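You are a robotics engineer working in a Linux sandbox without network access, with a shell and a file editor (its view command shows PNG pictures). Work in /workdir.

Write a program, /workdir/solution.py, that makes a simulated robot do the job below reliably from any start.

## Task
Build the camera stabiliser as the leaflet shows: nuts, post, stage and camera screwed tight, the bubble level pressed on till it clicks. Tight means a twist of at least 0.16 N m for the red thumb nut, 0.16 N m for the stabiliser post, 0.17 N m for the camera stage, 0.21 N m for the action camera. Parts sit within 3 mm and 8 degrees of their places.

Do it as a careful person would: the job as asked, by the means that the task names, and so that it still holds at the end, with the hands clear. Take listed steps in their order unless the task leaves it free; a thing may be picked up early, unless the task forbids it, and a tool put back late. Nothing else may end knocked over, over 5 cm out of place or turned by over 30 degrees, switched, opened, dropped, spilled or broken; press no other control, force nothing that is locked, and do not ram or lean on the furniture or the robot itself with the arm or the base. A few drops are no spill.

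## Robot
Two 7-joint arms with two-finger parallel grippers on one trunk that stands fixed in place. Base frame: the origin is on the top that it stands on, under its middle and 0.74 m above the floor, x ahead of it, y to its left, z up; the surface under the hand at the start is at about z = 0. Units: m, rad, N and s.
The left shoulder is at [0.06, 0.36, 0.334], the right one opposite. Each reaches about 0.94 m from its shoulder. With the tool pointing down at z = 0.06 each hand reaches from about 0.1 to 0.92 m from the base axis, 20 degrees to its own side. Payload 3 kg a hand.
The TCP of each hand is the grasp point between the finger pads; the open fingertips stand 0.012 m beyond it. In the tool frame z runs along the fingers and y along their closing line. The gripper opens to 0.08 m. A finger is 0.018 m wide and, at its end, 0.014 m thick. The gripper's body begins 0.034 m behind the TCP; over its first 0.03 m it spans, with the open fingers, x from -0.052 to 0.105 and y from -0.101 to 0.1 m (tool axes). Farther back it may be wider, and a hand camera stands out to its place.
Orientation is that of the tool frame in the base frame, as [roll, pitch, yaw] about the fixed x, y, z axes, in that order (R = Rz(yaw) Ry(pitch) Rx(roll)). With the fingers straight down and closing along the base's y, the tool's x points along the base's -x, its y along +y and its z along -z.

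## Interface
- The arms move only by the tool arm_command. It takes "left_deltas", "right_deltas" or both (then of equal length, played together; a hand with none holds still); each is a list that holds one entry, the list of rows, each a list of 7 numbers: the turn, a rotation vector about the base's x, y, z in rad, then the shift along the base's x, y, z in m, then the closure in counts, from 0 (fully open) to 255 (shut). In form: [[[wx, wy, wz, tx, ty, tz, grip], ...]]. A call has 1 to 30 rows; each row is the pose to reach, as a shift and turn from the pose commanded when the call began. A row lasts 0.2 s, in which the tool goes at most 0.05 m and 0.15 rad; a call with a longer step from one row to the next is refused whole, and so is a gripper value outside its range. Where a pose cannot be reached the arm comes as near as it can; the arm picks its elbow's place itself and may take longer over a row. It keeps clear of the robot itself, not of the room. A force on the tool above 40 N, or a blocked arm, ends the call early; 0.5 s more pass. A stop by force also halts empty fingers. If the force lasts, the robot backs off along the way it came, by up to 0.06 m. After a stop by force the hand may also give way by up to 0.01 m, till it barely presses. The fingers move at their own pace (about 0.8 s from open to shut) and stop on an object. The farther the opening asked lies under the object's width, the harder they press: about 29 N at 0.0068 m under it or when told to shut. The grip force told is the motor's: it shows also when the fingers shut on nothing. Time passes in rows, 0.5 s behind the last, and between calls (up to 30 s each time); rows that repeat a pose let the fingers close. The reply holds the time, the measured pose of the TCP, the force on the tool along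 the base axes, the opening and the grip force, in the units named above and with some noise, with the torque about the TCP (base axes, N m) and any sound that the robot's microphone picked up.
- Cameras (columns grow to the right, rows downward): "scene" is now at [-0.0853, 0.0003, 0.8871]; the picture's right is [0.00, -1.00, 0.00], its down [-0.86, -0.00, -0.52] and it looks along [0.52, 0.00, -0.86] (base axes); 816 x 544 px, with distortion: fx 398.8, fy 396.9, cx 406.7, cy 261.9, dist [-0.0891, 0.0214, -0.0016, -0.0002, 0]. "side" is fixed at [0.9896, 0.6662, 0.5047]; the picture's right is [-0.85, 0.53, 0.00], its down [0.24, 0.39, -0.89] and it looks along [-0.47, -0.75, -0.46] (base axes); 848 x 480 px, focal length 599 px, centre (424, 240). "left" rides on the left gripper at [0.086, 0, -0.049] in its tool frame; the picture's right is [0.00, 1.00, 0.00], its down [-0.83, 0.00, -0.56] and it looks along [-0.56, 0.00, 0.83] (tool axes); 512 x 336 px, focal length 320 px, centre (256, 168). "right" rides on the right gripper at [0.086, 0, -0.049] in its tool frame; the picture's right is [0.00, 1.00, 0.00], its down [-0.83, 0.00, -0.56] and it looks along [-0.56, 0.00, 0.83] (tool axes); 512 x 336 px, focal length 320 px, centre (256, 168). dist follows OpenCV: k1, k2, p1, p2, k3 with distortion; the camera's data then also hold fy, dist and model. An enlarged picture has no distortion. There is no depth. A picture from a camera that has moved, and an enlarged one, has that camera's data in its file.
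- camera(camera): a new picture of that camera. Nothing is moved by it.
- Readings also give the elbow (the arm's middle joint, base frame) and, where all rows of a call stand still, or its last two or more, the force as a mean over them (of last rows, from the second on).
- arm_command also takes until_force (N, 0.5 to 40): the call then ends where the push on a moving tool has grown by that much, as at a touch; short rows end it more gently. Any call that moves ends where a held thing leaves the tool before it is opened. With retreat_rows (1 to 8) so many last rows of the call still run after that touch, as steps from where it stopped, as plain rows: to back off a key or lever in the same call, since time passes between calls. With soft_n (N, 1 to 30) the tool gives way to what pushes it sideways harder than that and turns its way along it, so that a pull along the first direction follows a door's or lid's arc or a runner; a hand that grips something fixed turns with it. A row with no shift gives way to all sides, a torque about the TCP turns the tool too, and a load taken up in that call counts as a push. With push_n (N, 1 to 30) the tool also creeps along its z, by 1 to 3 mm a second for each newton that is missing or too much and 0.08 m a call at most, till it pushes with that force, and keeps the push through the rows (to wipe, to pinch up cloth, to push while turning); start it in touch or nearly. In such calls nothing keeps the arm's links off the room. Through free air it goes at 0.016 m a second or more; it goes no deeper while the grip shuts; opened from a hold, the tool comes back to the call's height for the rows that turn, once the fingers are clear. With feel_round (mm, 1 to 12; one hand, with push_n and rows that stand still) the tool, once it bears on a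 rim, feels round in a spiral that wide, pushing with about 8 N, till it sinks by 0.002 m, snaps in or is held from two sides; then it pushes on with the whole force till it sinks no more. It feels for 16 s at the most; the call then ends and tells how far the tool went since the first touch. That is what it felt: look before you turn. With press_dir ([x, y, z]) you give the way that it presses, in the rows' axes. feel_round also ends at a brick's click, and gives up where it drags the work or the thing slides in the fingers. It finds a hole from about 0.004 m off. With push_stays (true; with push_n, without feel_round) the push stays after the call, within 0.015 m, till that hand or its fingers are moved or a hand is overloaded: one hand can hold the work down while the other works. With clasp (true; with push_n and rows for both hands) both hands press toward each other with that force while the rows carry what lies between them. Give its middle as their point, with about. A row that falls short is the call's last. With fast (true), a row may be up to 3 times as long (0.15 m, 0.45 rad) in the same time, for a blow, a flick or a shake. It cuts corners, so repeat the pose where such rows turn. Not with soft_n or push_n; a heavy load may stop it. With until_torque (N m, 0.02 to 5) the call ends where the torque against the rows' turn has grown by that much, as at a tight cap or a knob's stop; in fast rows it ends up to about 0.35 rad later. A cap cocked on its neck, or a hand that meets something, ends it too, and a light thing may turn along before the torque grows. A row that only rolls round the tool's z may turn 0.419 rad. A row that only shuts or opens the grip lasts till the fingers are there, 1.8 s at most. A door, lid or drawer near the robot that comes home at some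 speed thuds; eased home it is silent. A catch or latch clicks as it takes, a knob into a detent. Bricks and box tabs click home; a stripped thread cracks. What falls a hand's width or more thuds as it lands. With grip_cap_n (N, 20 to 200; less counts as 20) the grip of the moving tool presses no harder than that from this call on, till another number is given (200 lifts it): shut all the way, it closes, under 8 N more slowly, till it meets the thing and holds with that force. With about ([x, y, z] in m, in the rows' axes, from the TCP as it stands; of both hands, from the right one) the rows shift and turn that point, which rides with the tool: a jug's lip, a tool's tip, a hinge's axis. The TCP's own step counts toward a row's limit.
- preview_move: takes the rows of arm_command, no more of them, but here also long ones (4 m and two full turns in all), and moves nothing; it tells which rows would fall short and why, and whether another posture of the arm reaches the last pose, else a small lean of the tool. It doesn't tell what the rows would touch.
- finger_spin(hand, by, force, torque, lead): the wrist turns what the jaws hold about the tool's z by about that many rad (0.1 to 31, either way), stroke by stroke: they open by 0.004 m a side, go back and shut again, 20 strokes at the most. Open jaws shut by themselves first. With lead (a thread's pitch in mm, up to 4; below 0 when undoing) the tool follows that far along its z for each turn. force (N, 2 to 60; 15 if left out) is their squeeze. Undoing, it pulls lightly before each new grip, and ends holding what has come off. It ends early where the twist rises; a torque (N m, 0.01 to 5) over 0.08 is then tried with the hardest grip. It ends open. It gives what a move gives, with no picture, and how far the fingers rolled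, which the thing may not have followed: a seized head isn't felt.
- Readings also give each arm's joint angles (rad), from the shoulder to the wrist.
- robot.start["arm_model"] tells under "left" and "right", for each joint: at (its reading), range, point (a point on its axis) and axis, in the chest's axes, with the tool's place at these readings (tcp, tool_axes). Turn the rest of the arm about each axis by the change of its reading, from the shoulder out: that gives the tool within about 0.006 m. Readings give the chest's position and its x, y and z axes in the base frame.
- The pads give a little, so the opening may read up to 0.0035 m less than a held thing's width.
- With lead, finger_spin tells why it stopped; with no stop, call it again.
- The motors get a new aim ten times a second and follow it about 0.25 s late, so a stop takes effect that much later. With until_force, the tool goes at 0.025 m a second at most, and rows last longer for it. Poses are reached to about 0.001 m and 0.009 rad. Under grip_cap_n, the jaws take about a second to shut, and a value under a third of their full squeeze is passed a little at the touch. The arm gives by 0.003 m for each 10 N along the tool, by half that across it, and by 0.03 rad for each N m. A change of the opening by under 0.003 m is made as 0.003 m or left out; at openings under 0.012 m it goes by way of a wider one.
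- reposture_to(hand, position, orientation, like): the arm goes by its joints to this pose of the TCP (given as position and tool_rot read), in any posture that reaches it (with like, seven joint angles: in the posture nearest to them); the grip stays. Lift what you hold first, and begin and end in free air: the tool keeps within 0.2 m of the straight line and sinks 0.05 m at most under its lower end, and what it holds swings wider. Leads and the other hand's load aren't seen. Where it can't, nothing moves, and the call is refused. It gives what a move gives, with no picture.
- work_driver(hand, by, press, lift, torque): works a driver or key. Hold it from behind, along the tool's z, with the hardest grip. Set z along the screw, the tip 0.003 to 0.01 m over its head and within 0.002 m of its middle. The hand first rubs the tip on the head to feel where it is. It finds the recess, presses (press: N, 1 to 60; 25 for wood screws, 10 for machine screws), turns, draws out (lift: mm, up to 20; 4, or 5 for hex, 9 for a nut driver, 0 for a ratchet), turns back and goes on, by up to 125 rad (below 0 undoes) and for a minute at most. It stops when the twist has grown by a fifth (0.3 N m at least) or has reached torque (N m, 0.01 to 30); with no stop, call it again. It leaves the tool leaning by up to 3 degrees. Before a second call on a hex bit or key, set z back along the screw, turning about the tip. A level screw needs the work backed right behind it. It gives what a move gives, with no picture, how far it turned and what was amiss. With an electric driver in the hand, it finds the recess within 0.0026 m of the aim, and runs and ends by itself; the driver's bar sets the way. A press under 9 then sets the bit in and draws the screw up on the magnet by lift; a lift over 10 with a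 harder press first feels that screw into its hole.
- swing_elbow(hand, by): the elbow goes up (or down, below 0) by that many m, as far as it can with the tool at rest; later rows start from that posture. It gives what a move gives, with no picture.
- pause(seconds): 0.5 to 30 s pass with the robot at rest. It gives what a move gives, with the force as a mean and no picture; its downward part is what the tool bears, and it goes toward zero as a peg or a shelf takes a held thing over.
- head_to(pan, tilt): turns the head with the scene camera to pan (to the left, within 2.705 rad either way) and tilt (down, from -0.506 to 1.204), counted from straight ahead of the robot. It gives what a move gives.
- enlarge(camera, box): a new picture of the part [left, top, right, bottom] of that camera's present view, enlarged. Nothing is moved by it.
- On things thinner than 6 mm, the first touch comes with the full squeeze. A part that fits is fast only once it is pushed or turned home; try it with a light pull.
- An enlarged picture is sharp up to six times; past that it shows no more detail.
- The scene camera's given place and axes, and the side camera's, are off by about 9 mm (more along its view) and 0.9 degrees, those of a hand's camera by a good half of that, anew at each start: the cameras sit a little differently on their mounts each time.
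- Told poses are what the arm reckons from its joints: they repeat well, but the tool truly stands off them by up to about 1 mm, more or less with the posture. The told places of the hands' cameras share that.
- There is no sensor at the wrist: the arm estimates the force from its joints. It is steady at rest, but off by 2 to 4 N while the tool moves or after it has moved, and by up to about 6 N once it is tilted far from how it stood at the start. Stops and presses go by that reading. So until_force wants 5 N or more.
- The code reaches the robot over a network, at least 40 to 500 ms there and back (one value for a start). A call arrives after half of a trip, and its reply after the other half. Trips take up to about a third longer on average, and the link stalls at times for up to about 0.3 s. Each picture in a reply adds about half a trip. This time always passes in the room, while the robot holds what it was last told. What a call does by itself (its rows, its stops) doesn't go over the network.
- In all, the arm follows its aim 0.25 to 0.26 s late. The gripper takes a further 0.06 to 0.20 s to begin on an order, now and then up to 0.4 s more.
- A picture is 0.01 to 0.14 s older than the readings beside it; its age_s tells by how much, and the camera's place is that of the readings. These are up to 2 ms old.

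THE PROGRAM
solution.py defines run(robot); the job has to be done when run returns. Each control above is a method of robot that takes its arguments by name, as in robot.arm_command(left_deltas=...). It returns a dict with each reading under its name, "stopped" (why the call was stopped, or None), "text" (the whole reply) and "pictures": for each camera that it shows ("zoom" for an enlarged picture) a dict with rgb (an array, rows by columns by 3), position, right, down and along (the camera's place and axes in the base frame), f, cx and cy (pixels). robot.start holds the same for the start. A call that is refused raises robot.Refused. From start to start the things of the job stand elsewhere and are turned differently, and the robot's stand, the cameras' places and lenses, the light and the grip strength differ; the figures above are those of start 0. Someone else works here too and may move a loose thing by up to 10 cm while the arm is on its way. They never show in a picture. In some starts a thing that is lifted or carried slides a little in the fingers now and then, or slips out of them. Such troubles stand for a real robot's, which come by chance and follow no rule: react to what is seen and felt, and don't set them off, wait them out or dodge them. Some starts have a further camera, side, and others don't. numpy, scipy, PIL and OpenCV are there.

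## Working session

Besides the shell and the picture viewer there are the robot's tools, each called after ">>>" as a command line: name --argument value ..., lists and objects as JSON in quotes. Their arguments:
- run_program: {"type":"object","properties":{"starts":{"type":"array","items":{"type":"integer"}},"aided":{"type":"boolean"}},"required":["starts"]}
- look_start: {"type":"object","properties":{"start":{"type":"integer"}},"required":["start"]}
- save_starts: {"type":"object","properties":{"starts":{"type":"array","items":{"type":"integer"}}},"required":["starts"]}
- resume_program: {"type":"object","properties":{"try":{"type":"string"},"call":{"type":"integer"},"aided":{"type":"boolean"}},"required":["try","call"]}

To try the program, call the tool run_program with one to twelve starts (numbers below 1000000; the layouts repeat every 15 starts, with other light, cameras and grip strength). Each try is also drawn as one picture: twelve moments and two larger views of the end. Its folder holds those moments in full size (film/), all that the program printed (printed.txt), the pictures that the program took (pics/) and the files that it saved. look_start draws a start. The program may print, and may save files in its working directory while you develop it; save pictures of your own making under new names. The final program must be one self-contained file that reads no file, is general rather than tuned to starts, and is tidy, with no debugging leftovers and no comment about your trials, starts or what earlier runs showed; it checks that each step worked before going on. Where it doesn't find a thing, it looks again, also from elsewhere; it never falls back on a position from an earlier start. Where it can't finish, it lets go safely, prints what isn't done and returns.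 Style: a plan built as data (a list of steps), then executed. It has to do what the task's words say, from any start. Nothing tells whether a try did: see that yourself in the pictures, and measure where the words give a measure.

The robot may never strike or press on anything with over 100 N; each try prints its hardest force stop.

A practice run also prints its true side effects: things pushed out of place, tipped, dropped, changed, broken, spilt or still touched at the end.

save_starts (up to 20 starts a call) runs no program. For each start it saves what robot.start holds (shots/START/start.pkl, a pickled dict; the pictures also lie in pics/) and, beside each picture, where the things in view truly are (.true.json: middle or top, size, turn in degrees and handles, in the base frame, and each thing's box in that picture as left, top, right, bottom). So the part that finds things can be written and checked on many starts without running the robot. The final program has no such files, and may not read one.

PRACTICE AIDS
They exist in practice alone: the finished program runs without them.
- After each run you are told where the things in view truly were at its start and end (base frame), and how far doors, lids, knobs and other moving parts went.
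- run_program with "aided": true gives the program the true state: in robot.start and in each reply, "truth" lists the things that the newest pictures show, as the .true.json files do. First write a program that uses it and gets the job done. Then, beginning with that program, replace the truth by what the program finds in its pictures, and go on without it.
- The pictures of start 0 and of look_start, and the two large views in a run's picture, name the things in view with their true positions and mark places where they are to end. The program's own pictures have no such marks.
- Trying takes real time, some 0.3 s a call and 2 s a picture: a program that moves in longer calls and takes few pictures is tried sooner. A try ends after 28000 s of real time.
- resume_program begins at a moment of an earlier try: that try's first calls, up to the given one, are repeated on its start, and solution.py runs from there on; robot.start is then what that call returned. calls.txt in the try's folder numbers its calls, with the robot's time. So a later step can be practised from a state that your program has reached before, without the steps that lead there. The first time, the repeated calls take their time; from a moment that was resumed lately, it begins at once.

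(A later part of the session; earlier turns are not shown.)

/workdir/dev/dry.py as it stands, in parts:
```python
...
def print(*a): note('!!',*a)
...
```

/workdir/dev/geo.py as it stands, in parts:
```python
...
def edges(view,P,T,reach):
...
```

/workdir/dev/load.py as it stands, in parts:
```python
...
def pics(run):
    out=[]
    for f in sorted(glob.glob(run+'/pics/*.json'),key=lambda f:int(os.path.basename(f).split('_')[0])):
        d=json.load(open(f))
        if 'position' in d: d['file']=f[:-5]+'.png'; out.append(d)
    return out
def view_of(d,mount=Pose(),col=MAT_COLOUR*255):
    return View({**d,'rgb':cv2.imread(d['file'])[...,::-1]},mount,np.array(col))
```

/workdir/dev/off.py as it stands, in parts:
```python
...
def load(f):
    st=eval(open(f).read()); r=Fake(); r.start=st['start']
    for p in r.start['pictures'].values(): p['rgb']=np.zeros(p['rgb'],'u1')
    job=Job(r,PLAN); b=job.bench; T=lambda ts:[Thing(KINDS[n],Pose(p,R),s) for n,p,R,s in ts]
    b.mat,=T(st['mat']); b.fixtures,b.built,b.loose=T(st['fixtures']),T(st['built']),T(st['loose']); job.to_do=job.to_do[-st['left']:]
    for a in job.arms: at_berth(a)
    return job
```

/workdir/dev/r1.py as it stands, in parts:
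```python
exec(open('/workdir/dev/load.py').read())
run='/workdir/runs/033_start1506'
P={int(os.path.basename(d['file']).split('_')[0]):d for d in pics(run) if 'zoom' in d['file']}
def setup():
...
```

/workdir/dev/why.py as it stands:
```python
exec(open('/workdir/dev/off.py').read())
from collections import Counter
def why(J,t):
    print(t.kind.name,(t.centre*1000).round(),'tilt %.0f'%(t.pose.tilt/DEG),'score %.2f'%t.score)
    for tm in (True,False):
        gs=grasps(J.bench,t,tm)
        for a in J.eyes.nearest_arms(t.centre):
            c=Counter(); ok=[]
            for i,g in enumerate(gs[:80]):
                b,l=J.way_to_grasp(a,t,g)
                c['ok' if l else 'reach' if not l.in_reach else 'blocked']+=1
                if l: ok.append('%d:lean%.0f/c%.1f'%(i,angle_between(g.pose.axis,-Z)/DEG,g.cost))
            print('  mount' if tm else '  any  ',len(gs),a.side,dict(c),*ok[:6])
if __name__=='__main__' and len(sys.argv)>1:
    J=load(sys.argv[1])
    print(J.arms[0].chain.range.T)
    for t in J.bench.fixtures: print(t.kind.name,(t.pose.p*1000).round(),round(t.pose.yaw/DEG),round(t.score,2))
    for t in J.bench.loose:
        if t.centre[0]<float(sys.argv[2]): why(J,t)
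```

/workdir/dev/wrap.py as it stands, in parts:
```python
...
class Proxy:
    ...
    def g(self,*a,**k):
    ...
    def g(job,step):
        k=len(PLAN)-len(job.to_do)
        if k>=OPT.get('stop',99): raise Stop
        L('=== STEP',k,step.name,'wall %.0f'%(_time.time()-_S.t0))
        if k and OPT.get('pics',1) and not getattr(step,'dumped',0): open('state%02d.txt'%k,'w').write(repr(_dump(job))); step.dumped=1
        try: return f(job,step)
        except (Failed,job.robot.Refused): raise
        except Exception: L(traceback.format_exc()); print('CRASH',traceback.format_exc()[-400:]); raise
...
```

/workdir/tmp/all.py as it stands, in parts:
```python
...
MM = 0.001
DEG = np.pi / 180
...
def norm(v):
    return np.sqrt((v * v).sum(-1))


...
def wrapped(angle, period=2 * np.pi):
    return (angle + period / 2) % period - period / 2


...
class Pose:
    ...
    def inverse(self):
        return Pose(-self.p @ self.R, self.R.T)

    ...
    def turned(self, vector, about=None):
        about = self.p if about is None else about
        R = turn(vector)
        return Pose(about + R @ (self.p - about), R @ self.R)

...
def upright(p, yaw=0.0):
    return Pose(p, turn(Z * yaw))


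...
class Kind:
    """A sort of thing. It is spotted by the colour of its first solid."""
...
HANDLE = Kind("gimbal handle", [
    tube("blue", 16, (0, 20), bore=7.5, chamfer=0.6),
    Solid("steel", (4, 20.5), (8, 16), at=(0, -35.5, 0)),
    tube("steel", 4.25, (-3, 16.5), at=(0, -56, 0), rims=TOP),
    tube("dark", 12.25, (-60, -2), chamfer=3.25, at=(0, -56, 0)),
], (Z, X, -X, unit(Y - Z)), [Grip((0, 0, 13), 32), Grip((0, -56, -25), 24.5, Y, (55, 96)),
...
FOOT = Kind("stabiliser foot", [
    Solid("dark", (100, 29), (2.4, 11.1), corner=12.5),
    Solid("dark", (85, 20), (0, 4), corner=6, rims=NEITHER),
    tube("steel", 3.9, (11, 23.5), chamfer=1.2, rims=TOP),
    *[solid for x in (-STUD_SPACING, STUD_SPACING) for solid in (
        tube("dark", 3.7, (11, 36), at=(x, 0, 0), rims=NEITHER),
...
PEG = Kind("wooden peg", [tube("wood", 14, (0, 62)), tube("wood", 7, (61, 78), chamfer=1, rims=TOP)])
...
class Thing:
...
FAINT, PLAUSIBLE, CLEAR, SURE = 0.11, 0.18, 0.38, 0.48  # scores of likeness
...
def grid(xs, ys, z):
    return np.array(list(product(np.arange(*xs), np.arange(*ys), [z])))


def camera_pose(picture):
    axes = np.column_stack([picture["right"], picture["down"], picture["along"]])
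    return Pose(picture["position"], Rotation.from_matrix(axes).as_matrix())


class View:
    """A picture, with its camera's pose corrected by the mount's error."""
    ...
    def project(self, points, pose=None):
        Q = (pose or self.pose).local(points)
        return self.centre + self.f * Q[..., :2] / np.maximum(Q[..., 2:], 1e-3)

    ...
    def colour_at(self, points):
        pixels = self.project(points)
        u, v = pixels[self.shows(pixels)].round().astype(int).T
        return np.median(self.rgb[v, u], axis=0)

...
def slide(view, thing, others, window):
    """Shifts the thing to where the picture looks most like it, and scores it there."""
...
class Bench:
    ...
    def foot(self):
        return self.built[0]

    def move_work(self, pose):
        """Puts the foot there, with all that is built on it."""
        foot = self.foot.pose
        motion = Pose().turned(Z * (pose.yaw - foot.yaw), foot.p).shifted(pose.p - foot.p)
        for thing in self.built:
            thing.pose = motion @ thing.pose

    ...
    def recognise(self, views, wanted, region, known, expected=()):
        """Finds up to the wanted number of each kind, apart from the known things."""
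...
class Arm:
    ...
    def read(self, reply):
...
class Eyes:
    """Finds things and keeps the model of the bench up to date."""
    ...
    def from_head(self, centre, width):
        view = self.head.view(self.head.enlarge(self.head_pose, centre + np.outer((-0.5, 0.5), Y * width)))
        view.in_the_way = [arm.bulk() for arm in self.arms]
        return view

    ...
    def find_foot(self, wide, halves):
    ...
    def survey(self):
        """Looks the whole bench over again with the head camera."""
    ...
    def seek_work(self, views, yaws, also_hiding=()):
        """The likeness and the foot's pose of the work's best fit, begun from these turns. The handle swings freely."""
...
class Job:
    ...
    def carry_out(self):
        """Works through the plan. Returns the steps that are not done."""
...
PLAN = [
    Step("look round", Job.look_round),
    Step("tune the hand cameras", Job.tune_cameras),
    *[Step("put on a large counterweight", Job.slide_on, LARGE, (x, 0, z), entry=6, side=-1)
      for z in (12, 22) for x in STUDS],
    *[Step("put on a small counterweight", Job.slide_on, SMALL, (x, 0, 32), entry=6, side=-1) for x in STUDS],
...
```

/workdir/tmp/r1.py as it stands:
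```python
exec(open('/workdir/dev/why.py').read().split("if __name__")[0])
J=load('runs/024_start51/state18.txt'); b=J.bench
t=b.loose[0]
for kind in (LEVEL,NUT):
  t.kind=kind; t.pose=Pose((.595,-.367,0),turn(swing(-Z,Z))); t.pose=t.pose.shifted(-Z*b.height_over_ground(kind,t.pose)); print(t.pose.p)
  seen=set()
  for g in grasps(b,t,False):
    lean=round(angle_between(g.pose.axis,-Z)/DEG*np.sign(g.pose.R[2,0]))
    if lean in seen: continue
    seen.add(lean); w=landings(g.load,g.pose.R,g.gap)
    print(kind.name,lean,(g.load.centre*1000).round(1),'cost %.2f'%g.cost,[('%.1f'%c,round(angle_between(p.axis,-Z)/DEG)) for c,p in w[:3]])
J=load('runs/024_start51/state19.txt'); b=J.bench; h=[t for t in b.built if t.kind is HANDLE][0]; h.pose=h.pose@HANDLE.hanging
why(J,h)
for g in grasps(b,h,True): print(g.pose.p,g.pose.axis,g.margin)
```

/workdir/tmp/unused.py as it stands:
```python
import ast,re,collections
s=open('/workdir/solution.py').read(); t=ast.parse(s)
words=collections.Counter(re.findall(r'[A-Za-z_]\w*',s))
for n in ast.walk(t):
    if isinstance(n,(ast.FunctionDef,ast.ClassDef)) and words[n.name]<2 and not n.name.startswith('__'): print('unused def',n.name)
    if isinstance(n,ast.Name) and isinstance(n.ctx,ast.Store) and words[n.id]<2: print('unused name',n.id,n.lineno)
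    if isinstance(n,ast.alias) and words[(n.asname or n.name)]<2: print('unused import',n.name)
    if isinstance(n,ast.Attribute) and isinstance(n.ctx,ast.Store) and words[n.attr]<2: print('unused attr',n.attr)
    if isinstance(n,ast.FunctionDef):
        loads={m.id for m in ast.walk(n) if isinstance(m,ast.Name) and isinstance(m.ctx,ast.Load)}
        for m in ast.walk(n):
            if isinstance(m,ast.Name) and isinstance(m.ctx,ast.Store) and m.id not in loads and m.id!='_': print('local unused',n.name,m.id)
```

```bash
cd /workdir; cat dev/wrap.py dev/build.py; python - <<'EOF'
import sys
sys.path.insert(0,'/workdir/dev'); from ed import ed
ed('a_geometry','''        self.radius = np.hypot(norm(self.half[:2] - self.corner) + self.corner, self.half[2])

''','''        self.radius = np.hypot(norm(self.half[:2] - self.corner) + self.corner, self.half[2])

    def moved(self, motion):
        solid = copy(self)
        solid.pose = motion @ self.pose
        return solid

''')
ed('f_job','''    def lacking(self):
''','''    def find_work(self, wide, halves):
        """Searches for the work as a whole, for the parts on the foot hide its edges."""
        bench, found = self.bench, []
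        was = bench.foot.pose
        solids = [s.moved(was.inverse() @ t.pose) for t in bench.built if t.kind is not HANDLE for s in t.kind.solids]
        whole = Kind("work", solids, round=False)
        guesses = [Thing(whole, was.turned(Z * yaw * DEG)) for yaw in range(-75, 76, 5)]
        for window, kept in ((0.12, 8), (0.02, 4)):
            for guess in guesses:
                slide(wide, guess, bench.fixtures, window)
            guesses = sorted(guesses, key=lambda g: -g.score)[:kept]
        for guess in guesses:
            bench.move_work(guess.pose)
            found.append(self.seek_work(halves, (0, 0)))
        score, pose = max(found, key=lambda f: f[0])
        bench.move_work(pose if score > PLAUSIBLE else was)

    def lacking(self):
''','''            self.find_foot(self.from_head(bench.mat.pose.p, 1.1), halves)
''','''            find = self.find_work if len(bench.built) > 1 else self.find_foot
            find(self.from_head(bench.mat.pose.p, 1.1), halves)
''')
EOF
cat > dev/r3.py <<'EOF'
__name__='x'
exec(open('/workdir/dev/r1.py').read())
bench,eyes,mount,col=setup()
v=pickle.load(open('/workdir/tmp/cal1506.pk','rb')); ml,mr,mount,foot,mat=[Pose(v[i],v[i+1]) for i in range(0,10,2)]
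bench.move_work(foot); bench.mat.pose=mat
halves=[view_of(P[k],mount,col) for k in (678,679)]; wide=view_of(P[680],mount,col)
rng=np.random.default_rng(int(sys.argv[1]))
for i in range(4):
    bench.move_work(foot if i==0 else upright(foot.p+np.r_[rng.uniform(-.08,.08,2),0],foot.yaw+rng.uniform(-50,40)*DEG))
    print('from',bench.foot.pose.p,round(bench.foot.pose.yaw/DEG),end=' ')
    t=time.time(); eyes.find_work(wide,halves); print('-> foot',bench.foot.pose.p,round(bench.foot.pose.yaw/DEG,1),'%.1fs'%(time.time()-t),end=' ')
    hand=view_of(P[682],mr,col); stage=bench.built.pop()
    s,p=eyes.seek_work([hand],(0,0),[stage]); print('hand %.2f'%s,p.p,round(p.yaw/DEG,1)); bench.built.append(stage)
EOF
nproc; python dev/r3.py 1
```

```text
# ======== DEV HARNESS
import pickle,time as _time,base64,traceback,functools,types
np.set_printoptions(precision=1,suppress=True,linewidth=250); cv2.setNumThreads(1)
_log=open(OPT.get('log','log.txt'),'w'); _S=types.SimpleNamespace(n=0,t=0,depth=0,truth=[],views=[],job=None,t0=_time.time(),pic=0)
def L(*a): print('%5d %6.1f'%(_S.n,_S.t),' '*_S.depth,*a,file=_log,flush=True)
def PS(p): return '%s yaw %.1f tilt %.1f'%(p.p*1000,p.yaw/DEG,p.tilt/DEG)
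def TS(t):
    s='%s %s s%.2f'%(t.kind.name,PS(t.pose),t.score)
    c=[u for u in _S.truth if u['name']==t.kind.name and 'tilt' in u]
    if c:
        u=min(c,key=lambda u:norm(t.centre-u['centre'])); s+=' | err %s true yaw %s tilt %s'%((t.centre-u['centre'])*1000,u['yaw'],u['tilt'])
    return s
class Stop(BaseException): pass
class Proxy:
    def __init__(s,r,start): s._r=r; s.start=start; s.Refused=r.Refused
    def __getattr__(s,name):
        def call(**kw):
            _S.n+=1
            if _time.time()-_S.t0>OPT.get('wall',3600) or _S.n>OPT.get('calls',1800): L('LIMIT'); print('LIMIT'); raise Stop
            try: r=getattr(s._r,name)(**kw)
            except s._r.Refused as e: _S.n-=OPT.get('refused_uncounted',0); L('REFUSED',name,e); raise
            _S.t=r.get('time',_S.t)
            if r.get('truth') and r.get('pictures'): _S.truth=r['truth']
            side=kw.get('hand') or ('left' if 'left_deltas' in kw else 'right' if 'right_deltas' in kw else None)
            if side:
                rows=np.array(kw.get(side+'_deltas',[[[0]*7]])[0]); R=Rotation.from_euler('xyz',r[side+'_tool_rot']).as_matrix()
                extra=[l for l in r['text'].split('\n') if l and not l.startswith(('left_','right_','chest','head pan','time','left joints','right joints'))]
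                L('.',side[0],name[:4]*(name!='arm_command'),'n%d'%len(rows),'g%d'%rows[-1][6],*['%s=%s'%(k[-6:],v) for k,v in kw.items() if k.startswith(('until','push','feel'))],'p',np.array(r[side+'_position'])*1000,'yaw %.1f tilt %.1f'%(Pose(R=R@DOWN).yaw/DEG,angle_between(R[:,2],-Z)/DEG),'F',r[side+'_wrist_force'],'T',r[side+'_ft_torque'],'gap %.1f gf %.0f el %.2f'%(r[side+'_finger_gap']*1000,r[side+'_grip_force'],r[side+'_elbow'][2]),'q',np.array(r[side+'_joint angles']) if len(rows)>8 else '',' | '.join(extra).replace('the commanded pose is now the measured one','').replace('the force on the tool changed by as much as','F').replace('the torque grew by the amount asked','T').replace(' (%s hand)'%side,'')[:300])
            return r
        return call
def _draw(view,things):
    im=view.rgb[...,::-1].clip(0,255).astype('u1').copy()
    for t in things:
        P,T=t.outline(view.eye,max(5*view.scale(t.centre),1*MM)); P=P[view.in_sight(P,[o for o in things if o is not t])]
        for u in view.project(P): cv2.circle(im,(int(round(u[0])),int(round(u[1]))),0,(255,0,255),-1)
    return im
def _save(tag,extra=()):
    if not OPT.get('pics',1): _S.views=[]; return
    b=_S.job.bench; things=[t for t in [*b.things,*extra] if t]
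    for v in _S.views[-3:]:
        _S.pic+=1; ex=[a.load.moved(v.tool) for a in _S.job.arms if a.load and hasattr(v,'tool') and tag in('line_up','measure_load')]
        try: cv2.imwrite('v%04d_%d_%s.jpg'%(_S.n,_S.pic,tag),_draw(v,things+ex),[1,80])
        except Exception as e: L('draw failed',e)
    _S.views=[]
def _wrap(cls,name,after=None,save=False):
    f=getattr(cls,name)
    @functools.wraps(f)
    def g(self,*a,**k):
        c0=_time.process_time(); L('>',name,*[x.kind.name if isinstance(x,Thing) else x.side if isinstance(x,Arm) else x.name if isinstance(x,Kind) else '' for x in a]); _S.depth+=1
        try:
            r=f(self,*a,**k)
            if after: after(self,r,*a)
            if save: _save(name)
            return r
        except Failed as e:
            L('FAILED',e); _save('failed_'+name); raise
        finally:
            _S.depth-=1
            if _time.process_time()-c0>8: L('cpu',name,'%.0f'%(_time.process_time()-c0))
    setattr(cls,name,g)
def _all(self,r,*a):
    for t in self.bench.things: L(TS(t))
_snap=Camera.view
def snap(self,*a): v=_snap(self,*a); _S.views.append(v); return v
Camera.view=snap
_lk=likeness
def likeness(things,views,others=(),**k):
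    s=_lk(things,views,others,**k)
    import sys
    fn=sys._getframe(1).f_code.co_name
    if fn in('grip','measure_load'): L('likeness',fn,'%.2f'%s,TS(things[0]))
    if fn=='seek_work': L('work %.2f'%s,PS(things[0].pose))
    return s
_wrap(Job,'thread_bites',lambda s,r,*a:L('bites',r))
_wrap(Eyes,'first_survey',_all,True); _wrap(Eyes,'survey',_all,True); _wrap(Eyes,'search',_all,True)
_wrap(Eyes,'calibrate',lambda s,r,a:(L('mount',a.camera.mount.p*1000,turn_vector(a.camera.mount.R)/DEG,a.camera.mat_colour),_all(s,r)),True)
_wrap(Eyes,'examine',lambda s,r,a,t:L(TS(t)),True)
_wrap(Job,'grip',lambda s,r,a,t,g,c:L('grasp',PS(g.pose),'gap %.0f margin %.0f cost %.2f'%(g.gap*1000,g.margin*1000,g.cost),'load',PS(a.load.pose)),True)
_wrap(Job,'line_up',lambda s,r,a,st:L('tip',r[0]*1000,'home',PS(r[1]),'load',PS(a.load.pose),'foot',PS(s.bench.foot.pose)),True)
_wrap(Job,'sight',lambda s,r,a,st,p:L('height %.1f'%((p.pose.p[2]-s.seat(st).p[2])*1000),r,TS(p),'foot',TS(s.bench.foot)),True)
_wrap(Job,'way_to_swing',lambda s,r,a,p,v,an:L('swing %.1f'%(an/DEG),r and '%.1f'%(r[0]/DEG)))
for _n in ('restage','lay_down','fetch','thread_on','free_hands','take_hold'): _wrap(Job,_n,None,_n=='restage')
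_tt=Job.try_twist
def try_twist(s,a,g): r=_tt(s,a,g); L('twist %.2f turned %.0f'%(r,s.turned/DEG)); return r
Job.try_twist=try_twist
for _n in ('turn_tight','push_to_click'): _wrap(Job,_n,lambda s,r,*a:L('felt',r))
_KINDS={k.name:k for k in (*PARTS,FOOT,PEG,PIN,MAT,LEAFLET)}
def _dump(job):
    b=job.bench; T=lambda ts:[(t.kind.name,t.pose.p.tolist(),t.pose.R.tolist(),float(t.score)) for t in ts]; P=lambda p:(p.p.tolist(),p.R.tolist())
    st={k:v for k,v in job.robot.start.items() if k not in('pictures','truth','text')}; st['text']=''
    st['pictures']={c:{k:(v.shape if k=='rgb' else np.array(v).tolist()) for k,v in p.items()} for c,p in job.robot.start['pictures'].items()}
    return dict(start=st,mat=T([b.mat]),fixtures=T(b.fixtures),built=T(b.built),loose=T(b.loose),left=len(job.to_do),n=_S.n,head=P(job.eyes.head_pose),
        cams=[(P(c.mount),c.mat_colour.tolist()) for c in [a.camera for a in job.arms]+[job.eyes.head]],cal=[a.calibrated for a in job.arms],closure=[a.closure for a in job.arms])
def _step(f):
    def g(job,step):
        k=len(PLAN)-len(job.to_do)
        if k>=OPT.get('stop',99): raise Stop
        L('=== STEP',k,step.name,'wall %.0f'%(_time.time()-_S.t0))
        if k and OPT.get('pics',1) and not getattr(step,'dumped',0): open('state%02d.txt'%k,'w').write(repr(_dump(job))); step.dumped=1
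        try: return f(job,step)
        except (Failed,job.robot.Refused): raise
        except Exception: L(traceback.format_exc()); print('CRASH',traceback.format_exc()[-400:]); raise
    return g
_ACT={s:s.action for s in PLAN}
def run(robot):
    st=OPT.get('state')
    if st:
        for p in st['start']['pictures'].values(): p['rgb']=np.zeros(p['rgb'],'u1')
    job=_S.job=Job(Proxy(robot,st['start'] if st else robot.start),PLAN)
    if st:
        b=job.bench; T=lambda ts:[Thing(_KINDS[n],Pose(p,R),s) for n,p,R,s in ts]
        b.mat,=T(st['mat']); b.fixtures,b.built,b.loose=T(st['fixtures']),T(st['built']),T(st['loose']); job.to_do=job.to_do[-st['left']:]; _S.n=st['n']; job.eyes.head_pose=Pose(*st['head'])
        for c,(m,col) in zip([a.camera for a in job.arms]+[job.eyes.head],st['cams']): c.mount,c.mat_colour=Pose(*m),np.array(col)
        for a,c,cl in zip(job.arms,st['cal'],st['closure']): a.calibrated=c; a.closure=cl; a.read(robot.start); a.aim=a.pose
    for s in PLAN: s.action=_step(_ACT[s]); s.dumped=0
    try:
        if 'extra' in globals(): extra(job)
        else: job.carry_out()
    except Stop: pass
    except Exception: L(traceback.format_exc()); print(traceback.format_exc()[-500:])
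    L('END left',len(job.to_do)); print('left',len(job.to_do),'t',_S.t,'wall %.0f'%(_time.time()-_S.t0))
import glob,sys
src=''.join(open(f).read().rstrip('\n')+'\n\n\n' for f in sorted(glob.glob('/workdir/src/[a-z]_*.py'))).rstrip('\n')+'\n'
if sys.argv[1:]!=['final']:
    o=dict(a.split('=') for a in sys.argv[1:]); opt={k:(eval(open(v).read()) if k=='state' else int(v)) for k,v in o.items() if k!='extra'}
    src+='\nOPT=%r\n'%opt+open('/workdir/dev/wrap.py').read()+(open(o['extra']).read() if 'extra' in o else '')
    if 'state' in opt: print('resume at call',opt['state']['n'])
compile(src,'solution.py','exec'); open('/workdir/solution.py','w').write(src); print(src.count('\n'),'lines')
2
foot at start [ 0.493 -0.108  0.012] 88.92602515472592
from [ 0.496 -0.099  0.012] 90 -> foot [ 0.473 -0.096  0.012] 79.8 9.1s hand 0.10 [ 0.475 -0.098  0.012] 79.5
from [ 0.497 -0.027  0.012] 53 -> foot [ 0.473 -0.096  0.012] 79.8 8.0s hand 0.10 [ 0.475 -0.098  0.012] 79.5
from [ 0.567 -0.13   0.012] 78 -> foot [ 0.473 -0.096  0.012] 79.8 7.8s hand 0.10 [ 0.473 -0.097  0.012] 79.4
from [ 0.548 -0.114  0.012] 89 -> foot [ 0.473 -0.096  0.012] 79.8 8.7s hand 0.10 [ 0.475 -0.098  0.012] 79.5
```

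```bash
cd /workdir; cat >> dev/r3.py <<'EOF'
EOF
sed -i 's/hand=view_of(P\[682\],mr,col)/hand=view_of(P[682],ml,col)/; s/range(4)/range(2)/' dev/r3.py; python dev/r3.py 2
cat > dev/mk1506.py <<'EOF'
__name__='x'
exec(open('/workdir/dev/r1.py').read())
bench,eyes,mount,col=setup()
v=pickle.load(open('/workdir/tmp/cal1506.pk','rb')); ml,mr,mount,foot,mat=[Pose(v[i],v[i+1]) for i in range(0,10,2)]
motion=mat@bench.mat.pose.inverse()
for t in bench.fixtures: t.pose=motion@t.pose
bench.move_work(foot); bench.mat.pose=mat
halves=[view_of(P[k],mount,col) for k in (9,10)]
found = bench.recognise(halves, {PEG: 1}, bench.in_area, [bench.mat,*bench.fixtures]); bench.fixtures+=found
print([(t.kind.name,t.centre) for t in bench.fixtures])
start=pickle.load(open('/workdir/shots/1506/start.pkl','rb'))
st={k:v for k,v in start.items() if k not in('pictures','truth','text')}; st['text']=''
st['pictures']={c:{k:(v.shape if k=='rgb' else np.array(v).tolist()) for k,v in p.items()} for c,p in start['pictures'].items()}
T=lambda ts:[(t.kind.name,t.pose.p.tolist(),t.pose.R.tolist(),float(t.score)) for t in ts]; PP=lambda p:(p.p.tolist(),p.R.tolist())
hc=view_of(P[682]).colour_at(grid((0.45,0.6,0.01),(-0.25,-0.2,0.01),0.012)); print(col,hc)
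d=dict(start=st,mat=T([bench.mat]),fixtures=T(bench.fixtures),built=T(bench.built),loose=[],left=5,n=624,head=PP(camera_pose(P[8])),
  cams=[(PP(mr),hc.tolist()),(PP(ml),hc.tolist()),(PP(mount),col.tolist())],cal=[True,True],closure=[0,0])
open('/workdir/tmp/state1506.txt','w').write(repr(d))
EOF
grep -n "mat_colour" src/d_arm.py; grep -n "closure" src/d_arm.py; cat dev/x_top.py
```

```text
foot at start [ 0.493 -0.108  0.012] 88.92602515472592
from [ 0.496 -0.099  0.012] 90 -> foot [ 0.473 -0.096  0.012] 79.8 9.0s hand 0.44 [ 0.474 -0.097  0.012] 79.8
from [ 0.457 -0.132  0.012] 113 -> foot [ 0.473 -0.096  0.012] 79.9 8.3s hand 0.44 [ 0.474 -0.097  0.012] 79.8
182:        self.mount, self.mat_colour = Pose(), MAT_COLOUR * 255
194:        return View(picture, self.mount, self.mat_colour)
202:            view.mat_colour = self.mat_colour = view.colour_at(points[bare])
213:        self.aim, self.closure = self.pose, 0.0  # what was last commanded
250:            rows = [[*turn_vector(pose.R @ self.aim.R.T).tolist(), *(pose.p - self.aim.p).tolist(), self.closure]
273:            self.closure = closure_for(course.gap)
294:        self.closure = closure_for(gap)
340:def closure_for(gap):

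PLAN[:]=[s for i,s in enumerate(PLAN) if i in (0,1,2,3,11,16,17,18,19)]
```

>>> save_starts --starts '[1506]'

```text
shots/1506: start.pkl, pics/000_scene.true.json, pics/000_right.true.json, pics/000_left.true.json, pics/000_side.true.json
```

```bash
cd /workdir; python dev/mk1506.py; cat > dev/x_1506.py <<'EOF'

def extra(job):
    job.pending, job.turned = job.bench.built[-1], 2.96*2*np.pi
    job.eyes.survey()
    job.carry_out()
EOF
python dev/build.py wall=900 extra=dev/x_1506.py state=tmp/state1506.txt
```

```text
foot at start [ 0.493 -0.108  0.012] 88.92602515472592
[('leaflet', array([0.201, 0.039, 0.132])), ('wooden peg', array([0.416, 0.176, 0.051]))]
[130.265 108.118  82.864] [160.429 136.057 104.56 ]
resume at call 624
2391 lines
```

>>> resume_program --try "033_start1506" --call 624 --aided true

```text
start 1506: the program ran to its end; ended at 1010 s after 0 calls; force stops 0; side effects: none; picture: runs/035_start1506/film.png
truly, at the start (base frame, m): large counterweight middle [0.637, -0.244, 0.017], turned 132.0 degrees; large counterweight middle [0.456, -0.245, 0.017], turned 112.0 degrees; small counterweight middle [0.62, -0.162, 0.017], turned -105.0 degrees; large counterweight middle [0.39, -0.517, 0.005], turned -178.0 degrees; large counterweight middle [0.361, -0.23, 0.017], turned -129.0 degrees; small counterweight middle [0.598, -0.5, 0.005], turned -10.0 degrees; bearing ring middle [0.352, -0.064, 0.016], turned 173.0 degrees; gimbal handle middle [0.549, 0.085, 0.026], turned -3.0 degrees; top collar middle [0.628, -0.063, 0.018], turned -65.0 degrees; red thumb nut middle [0.555, -0.194, 0.019], turned 68.0 degrees; red thumb nut middle [0.463, -0.325, 0.019], turned -152.0 degrees; stabiliser post middle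 [0.41, 0.1, 0.095], turned 90.0 degrees; camera stage middle [0.483, 0.057, 0.026], turned 125.0 degrees; action camera middle [0.325, 0.174, 0.025], turned 0.0 degrees; bubble level middle [0.654, -0.012, 0.019], turned 23.0 degrees; tour t-shirt middle [0.286, -0.586, 0.035], its own corners (two of the hem, then the upper outer ends) [[0.262, -0.526, 0.001], [0.309, -0.577, 0.001], [0.276, -0.692, 0.001], [0.247, -0.61, 0.001]], the middle of its top edge [0.265, -0.602, 0.077], 17% lying open
truly, at the end (base frame, m): large counterweight middle [0.488, -0.025, 0.039], turned 35.0 degrees; large counterweight middle [0.487, -0.025, 0.029], turned 12.0 degrees; small counterweight middle [0.488, -0.025, 0.048], turned 155.0 degrees; large counterweight middle [0.462, -0.167, 0.039], turned -114.0 degrees; large counterweight middle [0.462, -0.166, 0.029], turned 150.0 degrees; small counterweight middle [0.462, -0.167, 0.048], turned 54.0 degrees; bearing ring middle [0.474, -0.095, 0.143], turned 99.0 degrees; gimbal handle middle [0.499, -0.102, 0.127], turned 75.0 degrees; top collar middle [0.475, -0.096, 0.173], turned 72.0 degrees; red thumb nut middle [0.487, -0.025, 0.06], turned -57.0 degrees; red thumb nut middle [0.462, -0.166, 0.06], turned 127.0 degrees; stabiliser post middle [0.475, -0.096, 0.107], turned 158.0 degrees; camera stage middle [0.475, -0.096, 0.194], turned -88.0 degrees; action camera middle [0.324, 0.174, 0.025], turned 0.0 degrees; bubble level middle [0.654, -0.012, 0.019], turned 23.0 degrees; tour t-shirt middle [0.286, -0.586, 0.033], its own corners (two of the hem, then the upper outer ends) [[0.262, -0.526, 0.001], [0.309, -0.577, 0.001], [0.276, -0.692, 0.002], [0.247, -0.61, 0.001]], the middle of its top edge [0.262, -0.601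, 0.076], 17% lying open
LIMIT
left 5 t 0 wall 1990
```

```bash
cd /workdir; wc -l solution.py; ls runs | tail -4; diff -r tmp/src_033 src; cat runs/035_start1506/log.txt 2>/dev/null | tail
```

```text
2391 solution.py
033_start1512
033_start1513
033_start1514
035_start1506
diff -r tmp/src_033/a_geometry.py src/a_geometry.py
126a127,131
>     def moved(self, motion):
>         solid = copy(self)
>         solid.pose = motion @ self.pose
>         return solid
> 
diff -r tmp/src_033/f_job.py src/f_job.py
66a67,83
>     def find_work(self, wide, halves):
>         """Searches for the work as a whole, for the parts on the foot hide its edges."""
>         bench, found = self.bench, []
>         was = bench.foot.pose
>         solids = [s.moved(was.inverse() @ t.pose) for t in bench.built if t.kind is not HANDLE for s in t.kind.solids]
>         whole = Kind("work", solids, round=False)
>         guesses = [Thing(whole, was.turned(Z * yaw * DEG)) for yaw in range(-75, 76, 5)]
>         for window, kept in ((0.12, 8), (0.02, 4)):
>             for guess in guesses:
>                 slide(wide, guess, bench.fixtures, window)
>             guesses = sorted(guesses, key=lambda g: -g.score)[:kept]
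>         for guess in guesses:
>             bench.move_work(guess.pose)
>             found.append(self.seek_work(halves, (0, 0)))
>         score, pose = max(found, key=lambda f: f[0])
>         bench.move_work(pose if score > PLAUSIBLE else was)
> 
88c105,106
<             self.find_foot(self.from_head(bench.mat.pose.p, 1.1), halves)
---
>             find = self.find_work if len(bench.built) > 1 else self.find_foot
>             find(self.from_head(bench.mat.pose.p, 1.1), halves)
  624    0.0  > survey
  625    0.0   LIMIT
  625    0.0  END left 5
```

```bash
cd /workdir; python dev/build.py final; cat > dev/r4.py <<'EOF'
"""Runs the real Eyes.survey on recorded head pictures, with the model of the work put in a wrong place."""
__name__='x'
exec(open('/workdir/dev/r1.py').read())
rng=np.random.default_rng(0)
for s in sys.argv[1:]:
    run='/workdir/runs/033_start'+s
    P={int(os.path.basename(d['file']).split('_')[0]):d for d in pics(run) if 'zoom' in d['file']}
    head=[k for k in sorted(P) if P[k]['position'][2]>0.8 and P[k]['position'][0]<0]
    first=[P[k] for k in head[:3]]
    pairs=[(P[a],P[b]) for a,b in zip(head[3:],head[4:]) if b==a+1 and abs(P[a]['f']/first[1]['f']-1)<.1 and abs(P[b]['f']/first[2]['f']-1)<.1 and P[a]['cx']<P[b]['cx']]
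    if not pairs: print(s,'no later survey'); continue
    P.update(dict(zip((8,9,10),first)))
    bench,eyes,mount,col=setup()
    whole,foot=list(bench.built),bench.foot.pose
    for pair in pairs[:1]+pairs[1:][-1:]:
        halves=[view_of(d,mount,col) for d in pair]
        def put(n,pose):
            bench.built=list(whole); bench.move_work(pose); bench.built=whole[:n]
        tops=[]
        for n in range(2,len(whole)+1):
            put(n,foot); sc,p=eyes.seek_work(halves,(0,-6,-12) if n>7 else (0,)); tops.append((sc+0.004*n,n,p))
        sc,n,ref=max(tops,key=lambda t:t[0])
        d=min(pair,key=lambda d:abs(view_of(d,mount,col).project(foot.p)[0]-408)); k=0.74/1.1
        wide=View({**d,'f':d['f']*k,'cx':d['cx']*k,'cy':d['cy']*k,'rgb':cv2.resize(cv2.imread(d['file'])[...,::-1],None,fx=k,fy=k,interpolation=cv2.INTER_AREA)},mount,np.array(col))
        eyes.arms=[]; eyes.halves=lambda:halves; eyes.from_head=lambda *a:wide; eyes.dismissed=[]; eyes.lacking=lambda:{}
        for name in ('new','old'):
            if name=='new': wrong=upright(ref.p+np.r_[rng.uniform(-.07,.07,2),0],ref.yaw+rng.uniform(-35,35)*DEG)
            put(n,wrong); eyes.__dict__.pop('find_work',None)
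            if name=='old': eyes.find_work=eyes.find_foot
            try: eyes.survey(); r='%.1f mm %.1f deg'%(norm(bench.foot.pose.p-ref.p)/MM,wrapped(bench.foot.pose.yaw-ref.yaw)/DEG)
            except Failed as e: r=str(e)
            print(s,'parts',n-1,'ref score %.2f'%(sc-.004*n),'displaced %.0f mm'%(norm(wrong.p-ref.p)/MM),name,'->',r,flush=True)
EOF
(timeout 400 python dev/r4.py 131 1500 1501 1504 > tmp/a.txt 2>&1 &
timeout 400 python dev/r4.py 1506 1507 1512 1513 1514 > tmp/b.txt 2>&1; wait); grep -hv "foot at start" tmp/a.txt tmp/b.txt
```

```text
2261 lines
131 parts 6 ref score 0.43 displaced 38 mm new -> 0.0 mm -0.0 deg
131 parts 6 ref score 0.43 displaced 38 mm old -> 0.3 mm -0.0 deg
1500 parts 9 ref score 0.42 displaced 81 mm new -> 0.0 mm -0.0 deg
1500 parts 9 ref score 0.42 displaced 81 mm old -> 0.8 mm 0.1 deg
1500 parts 9 ref score 0.40 displaced 35 mm new -> 0.0 mm -0.0 deg
1500 parts 9 ref score 0.40 displaced 35 mm old -> 0.9 mm 0.1 deg
1501 parts 1 ref score 0.34 displaced 75 mm new -> 0.0 mm 0.0 deg
1501 parts 1 ref score 0.34 displaced 75 mm old -> 0.1 mm 0.0 deg
1501 parts 1 ref score 0.31 displaced 82 mm new -> 0.2 mm -4.8 deg
1501 parts 1 ref score 0.31 displaced 82 mm old -> 0.4 mm -0.2 deg
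1504 parts 13 ref score 0.44 displaced 68 mm new -> 0.0 mm -0.1 deg
1504 parts 13 ref score 0.44 displaced 68 mm old -> 0.5 mm -0.0 deg
1506 parts 1 ref score 0.17 displaced 38 mm new -> 55.5 mm -87.0 deg
1506 parts 1 ref score 0.17 displaced 38 mm old -> 18.9 mm -9.7 deg
1506 parts 1 ref score 0.17 displaced 81 mm new -> 18.8 mm -9.6 deg
1506 parts 1 ref score 0.17 displaced 81 mm old -> 18.9 mm -9.6 deg
1507 parts 3 ref score 0.38 displaced 35 mm new -> 0.0 mm -0.0 deg
1507 parts 3 ref score 0.38 displaced 35 mm old -> 0.5 mm -0.2 deg
1512 parts 1 ref score 0.48 displaced 75 mm new -> 0.0 mm -0.0 deg
1512 parts 1 ref score 0.48 displaced 75 mm old -> 0.3 mm -0.4 deg
1512 parts 1 ref score 0.27 displaced 82 mm new -> 0.2 mm -0.0 deg
1512 parts 1 ref score 0.27 displaced 82 mm old -> 0.1 mm -0.0 deg
1513 parts 10 ref score 0.42 displaced 68 mm new -> 0.0 mm 0.0 deg
1513 parts 10 ref score 0.42 displaced 68 mm old -> 24.8 mm 4.2 deg
1514 parts 5 ref score 0.41 displaced 30 mm new -> 0.0 mm 0.0 deg
1514 parts 5 ref score 0.41 displaced 30 mm old -> 0.5 mm -0.2 deg
```

```bash
cd /workdir; python - <<'EOF'
import sys
sys.path.insert(0,'/workdir/dev'); from ed import ed
ed('f_job','''        for guess in guesses:
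            bench.move_work(guess.pose)
            found.append(self.seek_work(halves, (0, 0)))
''','''        with suppress(Failed):
            self.find_foot(wide, halves)
        for start in (was, bench.foot.pose, *(guess.pose for guess in guesses)):
            bench.move_work(start)
            found.append(self.seek_work(halves, (0, 0)))
''','''            find = self.find_work if len(bench.built) > 1 else self.find_foot
            find(self.from_head(bench.mat.pose.p, 1.1), halves)
''','''            self.find_work(self.from_head(bench.mat.pose.p, 1.1), halves)
''')
EOF
cat > dev/r5.py <<'EOF'
"""Runs the real Eyes.survey on recorded head pictures, with the model of the work in the right and in wrong places."""
__name__='x'
exec(open('/workdir/dev/r1.py').read())
rng=np.random.default_rng(3)
COUNTS={'131':[(-1,6)],'1500':[(0,9),(-1,10)],'1501':[(0,1),(-1,4),(-1,5)],'1504':[(0,13)],'1506':[(0,13),(-1,13)],'1507':[(0,3)],'1512':[(-1,4),(-1,5)],'1513':[(0,10)],'1514':[(0,5)]}
for s in sys.argv[1:]:
    run='/workdir/runs/033_start'+s
    P={int(os.path.basename(d['file']).split('_')[0]):d for d in pics(run) if 'zoom' in d['file']}
    head=[k for k in sorted(P) if P[k]['position'][2]>0.8 and P[k]['position'][0]<0]
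    first=[P[k] for k in head[:3]]
    pairs=[(P[a],P[b],P.get(b+1)) for a,b in zip(head[3:],head[4:]) if b==a+1 and abs(P[a]['f']/first[1]['f']-1)<.1 and abs(P[b]['f']/first[2]['f']-1)<.1 and P[a]['cx']<P[b]['cx']]
    P.update(dict(zip((8,9,10),first)))
    bench,eyes,mount,col=setup()
    whole,foot=list(bench.built),bench.foot.pose
    for (*pair,w),n in [((first[1],first[2],first[0]),0)]+[(pairs[i],n) for i,n in COUNTS[s]]:
        halves=[view_of(d,mount,col) for d in pair]
        def put(pose):
            bench.built=list(whole); bench.move_work(pose); bench.built=whole[:n+1]
        put(upright((0.472,-0.104,0.012),78.6*DEG) if s=='1506' and n else foot)
        sc,ref=eyes.seek_work(halves,(0,-6,-12) if n>7 else (0,))
        if w: wide=view_of(w,mount,col)
        else:
            d=min(pair,key=lambda d:abs(view_of(d,mount,col).project(foot.p)[0]-408)); k=0.74/1.1
            wide=View({**d,'f':d['f']*k,'cx':d['cx']*k,'cy':d['cy']*k,'rgb':cv2.resize(cv2.imread(d['file'])[...,::-1],None,fx=k,fy=k,interpolation=cv2.INTER_AREA)},mount,np.array(col))
        eyes.arms=[]; eyes.halves=lambda:halves; eyes.from_head=lambda *a:wide; eyes.dismissed=[]; eyes.lacking=lambda:{}
        out=[]
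        for start in (foot,upright(ref.p+np.r_[rng.uniform(-.07,.07,2),0],ref.yaw+rng.uniform(-35,35)*DEG)):
            put(start); t=time.time(); eyes.survey()
            out.append('from %3.0f mm: %.1f mm %.1f deg (%.0fs)'%(norm(start.p-ref.p)/MM,norm(bench.foot.pose.p-ref.p)/MM,wrapped(bench.foot.pose.yaw-ref.yaw)/DEG,time.time()-t))
        print(s,'parts',n,'ref %.2f'%sc,*out,sep=' | ',flush=True)
EOF
python dev/build.py final
(timeout 480 python dev/r5.py 1501 131 1500 1504 > tmp/a.txt 2>&1 &
timeout 480 python dev/r5.py 1506 1513 1512 1507 1514 > tmp/b.txt 2>&1; wait); grep -hv "foot at start" tmp/a.txt tmp/b.txt
```

```text
2262 lines
1501 | parts | 0 | ref 0.62 | from   0 mm: 0.1 mm 0.0 deg (0s) | from  69 mm: 0.0 mm -0.0 deg (2s)
1501 | parts | 1 | ref 0.20 | from   1 mm: 0.0 mm 0.0 deg (3s) | from  58 mm: 0.0 mm -0.0 deg (3s)
1501 | parts | 4 | ref 0.08 | from   1 mm: 0.8 mm 0.3 deg (8s) | from  48 mm: 47.7 mm 16.4 deg (8s)
1501 | parts | 5 | ref 0.07 | from   1 mm: 0.7 mm 0.2 deg (9s) | from  56 mm: 56.2 mm 1.2 deg (9s)
131 | parts | 0 | ref 0.61 | from   0 mm: 0.0 mm 0.0 deg (0s) | from  16 mm: 0.0 mm 0.0 deg (2s)
131 | parts | 6 | ref 0.12 | from   1 mm: 14.9 mm -16.9 deg (10s) | from  71 mm: 15.0 mm -16.6 deg (10s)
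1500 | parts | 0 | ref 0.66 | from   0 mm: 0.1 mm 0.0 deg (0s) | from  40 mm: 0.0 mm 0.0 deg (2s)
1500 | parts | 9 | ref 0.06 | from   1 mm: 39.7 mm 20.4 deg (13s) | from  72 mm: 39.7 mm 20.5 deg (13s)
1500 | parts | 10 | ref 0.06 | from   3 mm: 40.3 mm 34.9 deg (13s) | from  56 mm: 37.8 mm 37.1 deg (13s)
1504 | parts | 0 | ref 0.59 | from   0 mm: 0.0 mm 0.0 deg (0s) | from  76 mm: 0.0 mm 0.0 deg (2s)
1504 | parts | 13 | ref 0.05 | from   1 mm: 76.7 mm -14.3 deg (15s) | from  60 mm: 59.9 mm 11.2 deg (16s)
1506 | parts | 0 | ref 0.58 | from   0 mm: 0.1 mm -0.0 deg (0s) | from  69 mm: 0.0 mm 0.0 deg (2s)
1506 | parts | 13 | ref 0.04 | from  21 mm: 67.8 mm -21.4 deg (16s) | from  58 mm: 67.8 mm -21.3 deg (16s)
1506 | parts | 13 | ref 0.04 | from  21 mm: 67.7 mm -21.4 deg (16s) | from  48 mm: 67.7 mm -21.5 deg (16s)
1513 | parts | 0 | ref 0.59 | from   0 mm: 0.1 mm 0.0 deg (0s) | from  56 mm: 0.0 mm 0.0 deg (2s)
1513 | parts | 10 | ref 0.04 | from   0 mm: 54.9 mm -5.8 deg (14s) | from  16 mm: 55.3 mm -6.3 deg (15s)
1512 | parts | 0 | ref 0.62 | from   0 mm: 0.2 mm -0.0 deg (0s) | from  71 mm: 0.0 mm 0.0 deg (2s)
1512 | parts | 4 | ref 0.10 | from   1 mm: 0.9 mm -0.1 deg (8s) | from  40 mm: 40.0 mm -34.9 deg (7s)
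1512 | parts | 5 | ref 0.09 | from   1 mm: 71.6 mm -10.8 deg (8s) | from  72 mm: 68.8 mm -7.4 deg (8s)
1507 | parts | 0 | ref 0.58 | from   0 mm: 0.1 mm 0.0 deg (0s) | from  56 mm: 0.0 mm 0.0 deg (2s)
1507 | parts | 3 | ref 0.11 | from   1 mm: 0.9 mm 0.1 deg (7s) | from  76 mm: 76.1 mm 14.5 deg (7s)
1514 | parts | 0 | ref 0.60 | from   0 mm: 0.1 mm -0.0 deg (0s) | from  60 mm: 0.0 mm 0.0 deg (2s)
1514 | parts | 5 | ref 0.07 | from   0 mm: 59.1 mm -11.1 deg (8s) | from  73 mm: 59.1 mm -11.1 deg (8s)
```

```bash
cd /workdir; python - <<'EOF'
s=open('dev/r5.py').read()
s=s.replace("bench.built=list(whole); bench.move_work(pose); bench.built=whole[:n+1]",
"bench.built=[Thing(FOOT,pose)]+[Thing(t.kind,pose@Pose(np.array(t.seat)*MM)@t.kind.hanging) for t in PLAN if t.seat][:n]")
open('dev/r5.py','w').write(s)
EOF
(timeout 480 python dev/r5.py 1501 131 1500 1504 > tmp/a.txt 2>&1 &
timeout 480 python dev/r5.py 1506 1513 1512 1507 1514 > tmp/b.txt 2>&1; wait); grep -hv "foot at start" tmp/a.txt tmp/b.txt
```

```text
1501 | parts | 0 | ref 0.62 | from   0 mm: 0.1 mm 0.0 deg (0s) | from  69 mm: 0.0 mm -0.0 deg (2s)
1501 | parts | 1 | ref 0.34 | from   0 mm: 0.0 mm 0.0 deg (3s) | from  58 mm: 0.0 mm 0.0 deg (3s)
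1501 | parts | 4 | ref 0.39 | from   1 mm: 0.8 mm -0.0 deg (0s) | from  48 mm: 0.1 mm -0.1 deg (7s)
1501 | parts | 5 | ref 0.26 | from   1 mm: 0.0 mm 0.0 deg (9s) | from  56 mm: 0.3 mm -0.3 deg (8s)
131 | parts | 0 | ref 0.61 | from   0 mm: 0.0 mm 0.0 deg (0s) | from  16 mm: 0.0 mm 0.0 deg (2s)
131 | parts | 6 | ref 0.43 | from   0 mm: 0.3 mm -0.0 deg (0s) | from  71 mm: 0.0 mm 0.0 deg (9s)
1500 | parts | 0 | ref 0.66 | from   0 mm: 0.1 mm 0.0 deg (0s) | from  40 mm: 0.0 mm 0.0 deg (2s)
1500 | parts | 9 | ref 0.42 | from   3 mm: 0.0 mm -0.0 deg (12s) | from  72 mm: 0.0 mm 0.1 deg (12s)
1500 | parts | 10 | ref 0.43 | from   3 mm: 0.0 mm -0.0 deg (13s) | from  56 mm: 0.0 mm -0.0 deg (12s)
1504 | parts | 0 | ref 0.59 | from   0 mm: 0.0 mm 0.0 deg (0s) | from  76 mm: 0.0 mm 0.0 deg (2s)
1504 | parts | 13 | ref 0.44 | from   1 mm: 1.0 mm 1.4 deg (1s) | from  60 mm: 0.0 mm -0.0 deg (14s)
1506 | parts | 0 | ref 0.58 | from   0 mm: 0.1 mm -0.0 deg (0s) | from  69 mm: 0.0 mm 0.0 deg (2s)
1506 | parts | 13 | ref 0.45 | from  21 mm: 0.0 mm -0.0 deg (14s) | from  58 mm: 0.0 mm -0.1 deg (14s)
1506 | parts | 13 | ref 0.45 | from  21 mm: 0.0 mm -0.0 deg (13s) | from  48 mm: 0.0 mm -0.0 deg (14s)
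1513 | parts | 0 | ref 0.59 | from   0 mm: 0.1 mm 0.0 deg (0s) | from  56 mm: 0.0 mm 0.0 deg (2s)
1513 | parts | 10 | ref 0.42 | from   2 mm: 0.0 mm -0.0 deg (14s) | from  16 mm: 0.0 mm -0.0 deg (13s)
1512 | parts | 0 | ref 0.62 | from   0 mm: 0.2 mm -0.0 deg (0s) | from  71 mm: 0.0 mm 0.0 deg (2s)
1512 | parts | 4 | ref 0.31 | from   0 mm: 0.0 mm -0.0 deg (8s) | from  40 mm: 0.0 mm -0.0 deg (8s)
1512 | parts | 5 | ref 0.40 | from   0 mm: 0.3 mm -0.1 deg (0s) | from  72 mm: 0.0 mm -0.0 deg (8s)
1507 | parts | 0 | ref 0.58 | from   0 mm: 0.1 mm 0.0 deg (0s) | from  56 mm: 0.0 mm 0.0 deg (2s)
1507 | parts | 3 | ref 0.38 | from   1 mm: 0.7 mm -0.1 deg (0s) | from  76 mm: 0.0 mm -0.0 deg (6s)
1514 | parts | 0 | ref 0.60 | from   0 mm: 0.1 mm -0.0 deg (0s) | from  60 mm: 0.0 mm 0.0 deg (2s)
1514 | parts | 5 | ref 0.41 | from   1 mm: 0.6 mm -0.3 deg (0s) | from  73 mm: 0.0 mm -0.0 deg (7s)
```

```bash
cd /workdir; python dev/build.py final; python tmp/unused.py; grep -nE "open\(|pickle|truth|OPT|DEV|imread|imwrite|^import|^from" solution.py; python -c "
import solution; print(callable(solution.run), len(solution.PLAN), 'steps')"; diff tmp/final_033.py solution.py; cp solution.py tmp/final_036.py; rm -rf __pycache__
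```

```text
2262 lines
7:from collections import Counter
8:from contextlib import contextmanager, suppress
9:from copy import copy
10:from dataclasses import dataclass
11:from functools import cached_property, lru_cache
12:from itertools import islice, product, takewhile
14:import cv2
15:import numpy as np
16:from scipy.spatial.transform import Rotation
1028:    def into_the_open(self):
1040:        start = self.into_the_open()
1204:            self.follow(Course(self).into_the_open().rows)
True 21 steps
126a127,131
>     def moved(self, motion):
>         solid = copy(self)
>         solid.pose = motion @ self.pose
>         return solid
> 
1397a1403,1421
>     def find_work(self, wide, halves):
>         """Searches for the work as a whole, for the parts on the foot hide its edges."""
>         bench, found = self.bench, []
>         was = bench.foot.pose
>         solids = [s.moved(was.inverse() @ t.pose) for t in bench.built if t.kind is not HANDLE for s in t.kind.solids]
>         whole = Kind("work", solids, round=False)
>         guesses = [Thing(whole, was.turned(Z * yaw * DEG)) for yaw in range(-75, 76, 5)]
>         for window, kept in ((0.12, 8), (0.02, 4)):
>             for guess in guesses:
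>                 slide(wide, guess, bench.fixtures, window)
>             guesses = sorted(guesses, key=lambda g: -g.score)[:kept]
>         with suppress(Failed):
>             self.find_foot(wide, halves)
>         for start in (was, bench.foot.pose, *(guess.pose for guess in guesses)):
>             bench.move_work(start)
>             found.append(self.seek_work(halves, (0, 0)))
>         score, pose = max(found, key=lambda f: f[0])
>         bench.move_work(pose if score > PLAUSIBLE else was)
> 
1419c1443
<             self.find_foot(self.from_head(bench.mat.pose.p, 1.1), halves)
---
>             self.find_work(self.from_head(bench.mat.pose.p, 1.1), halves)
```

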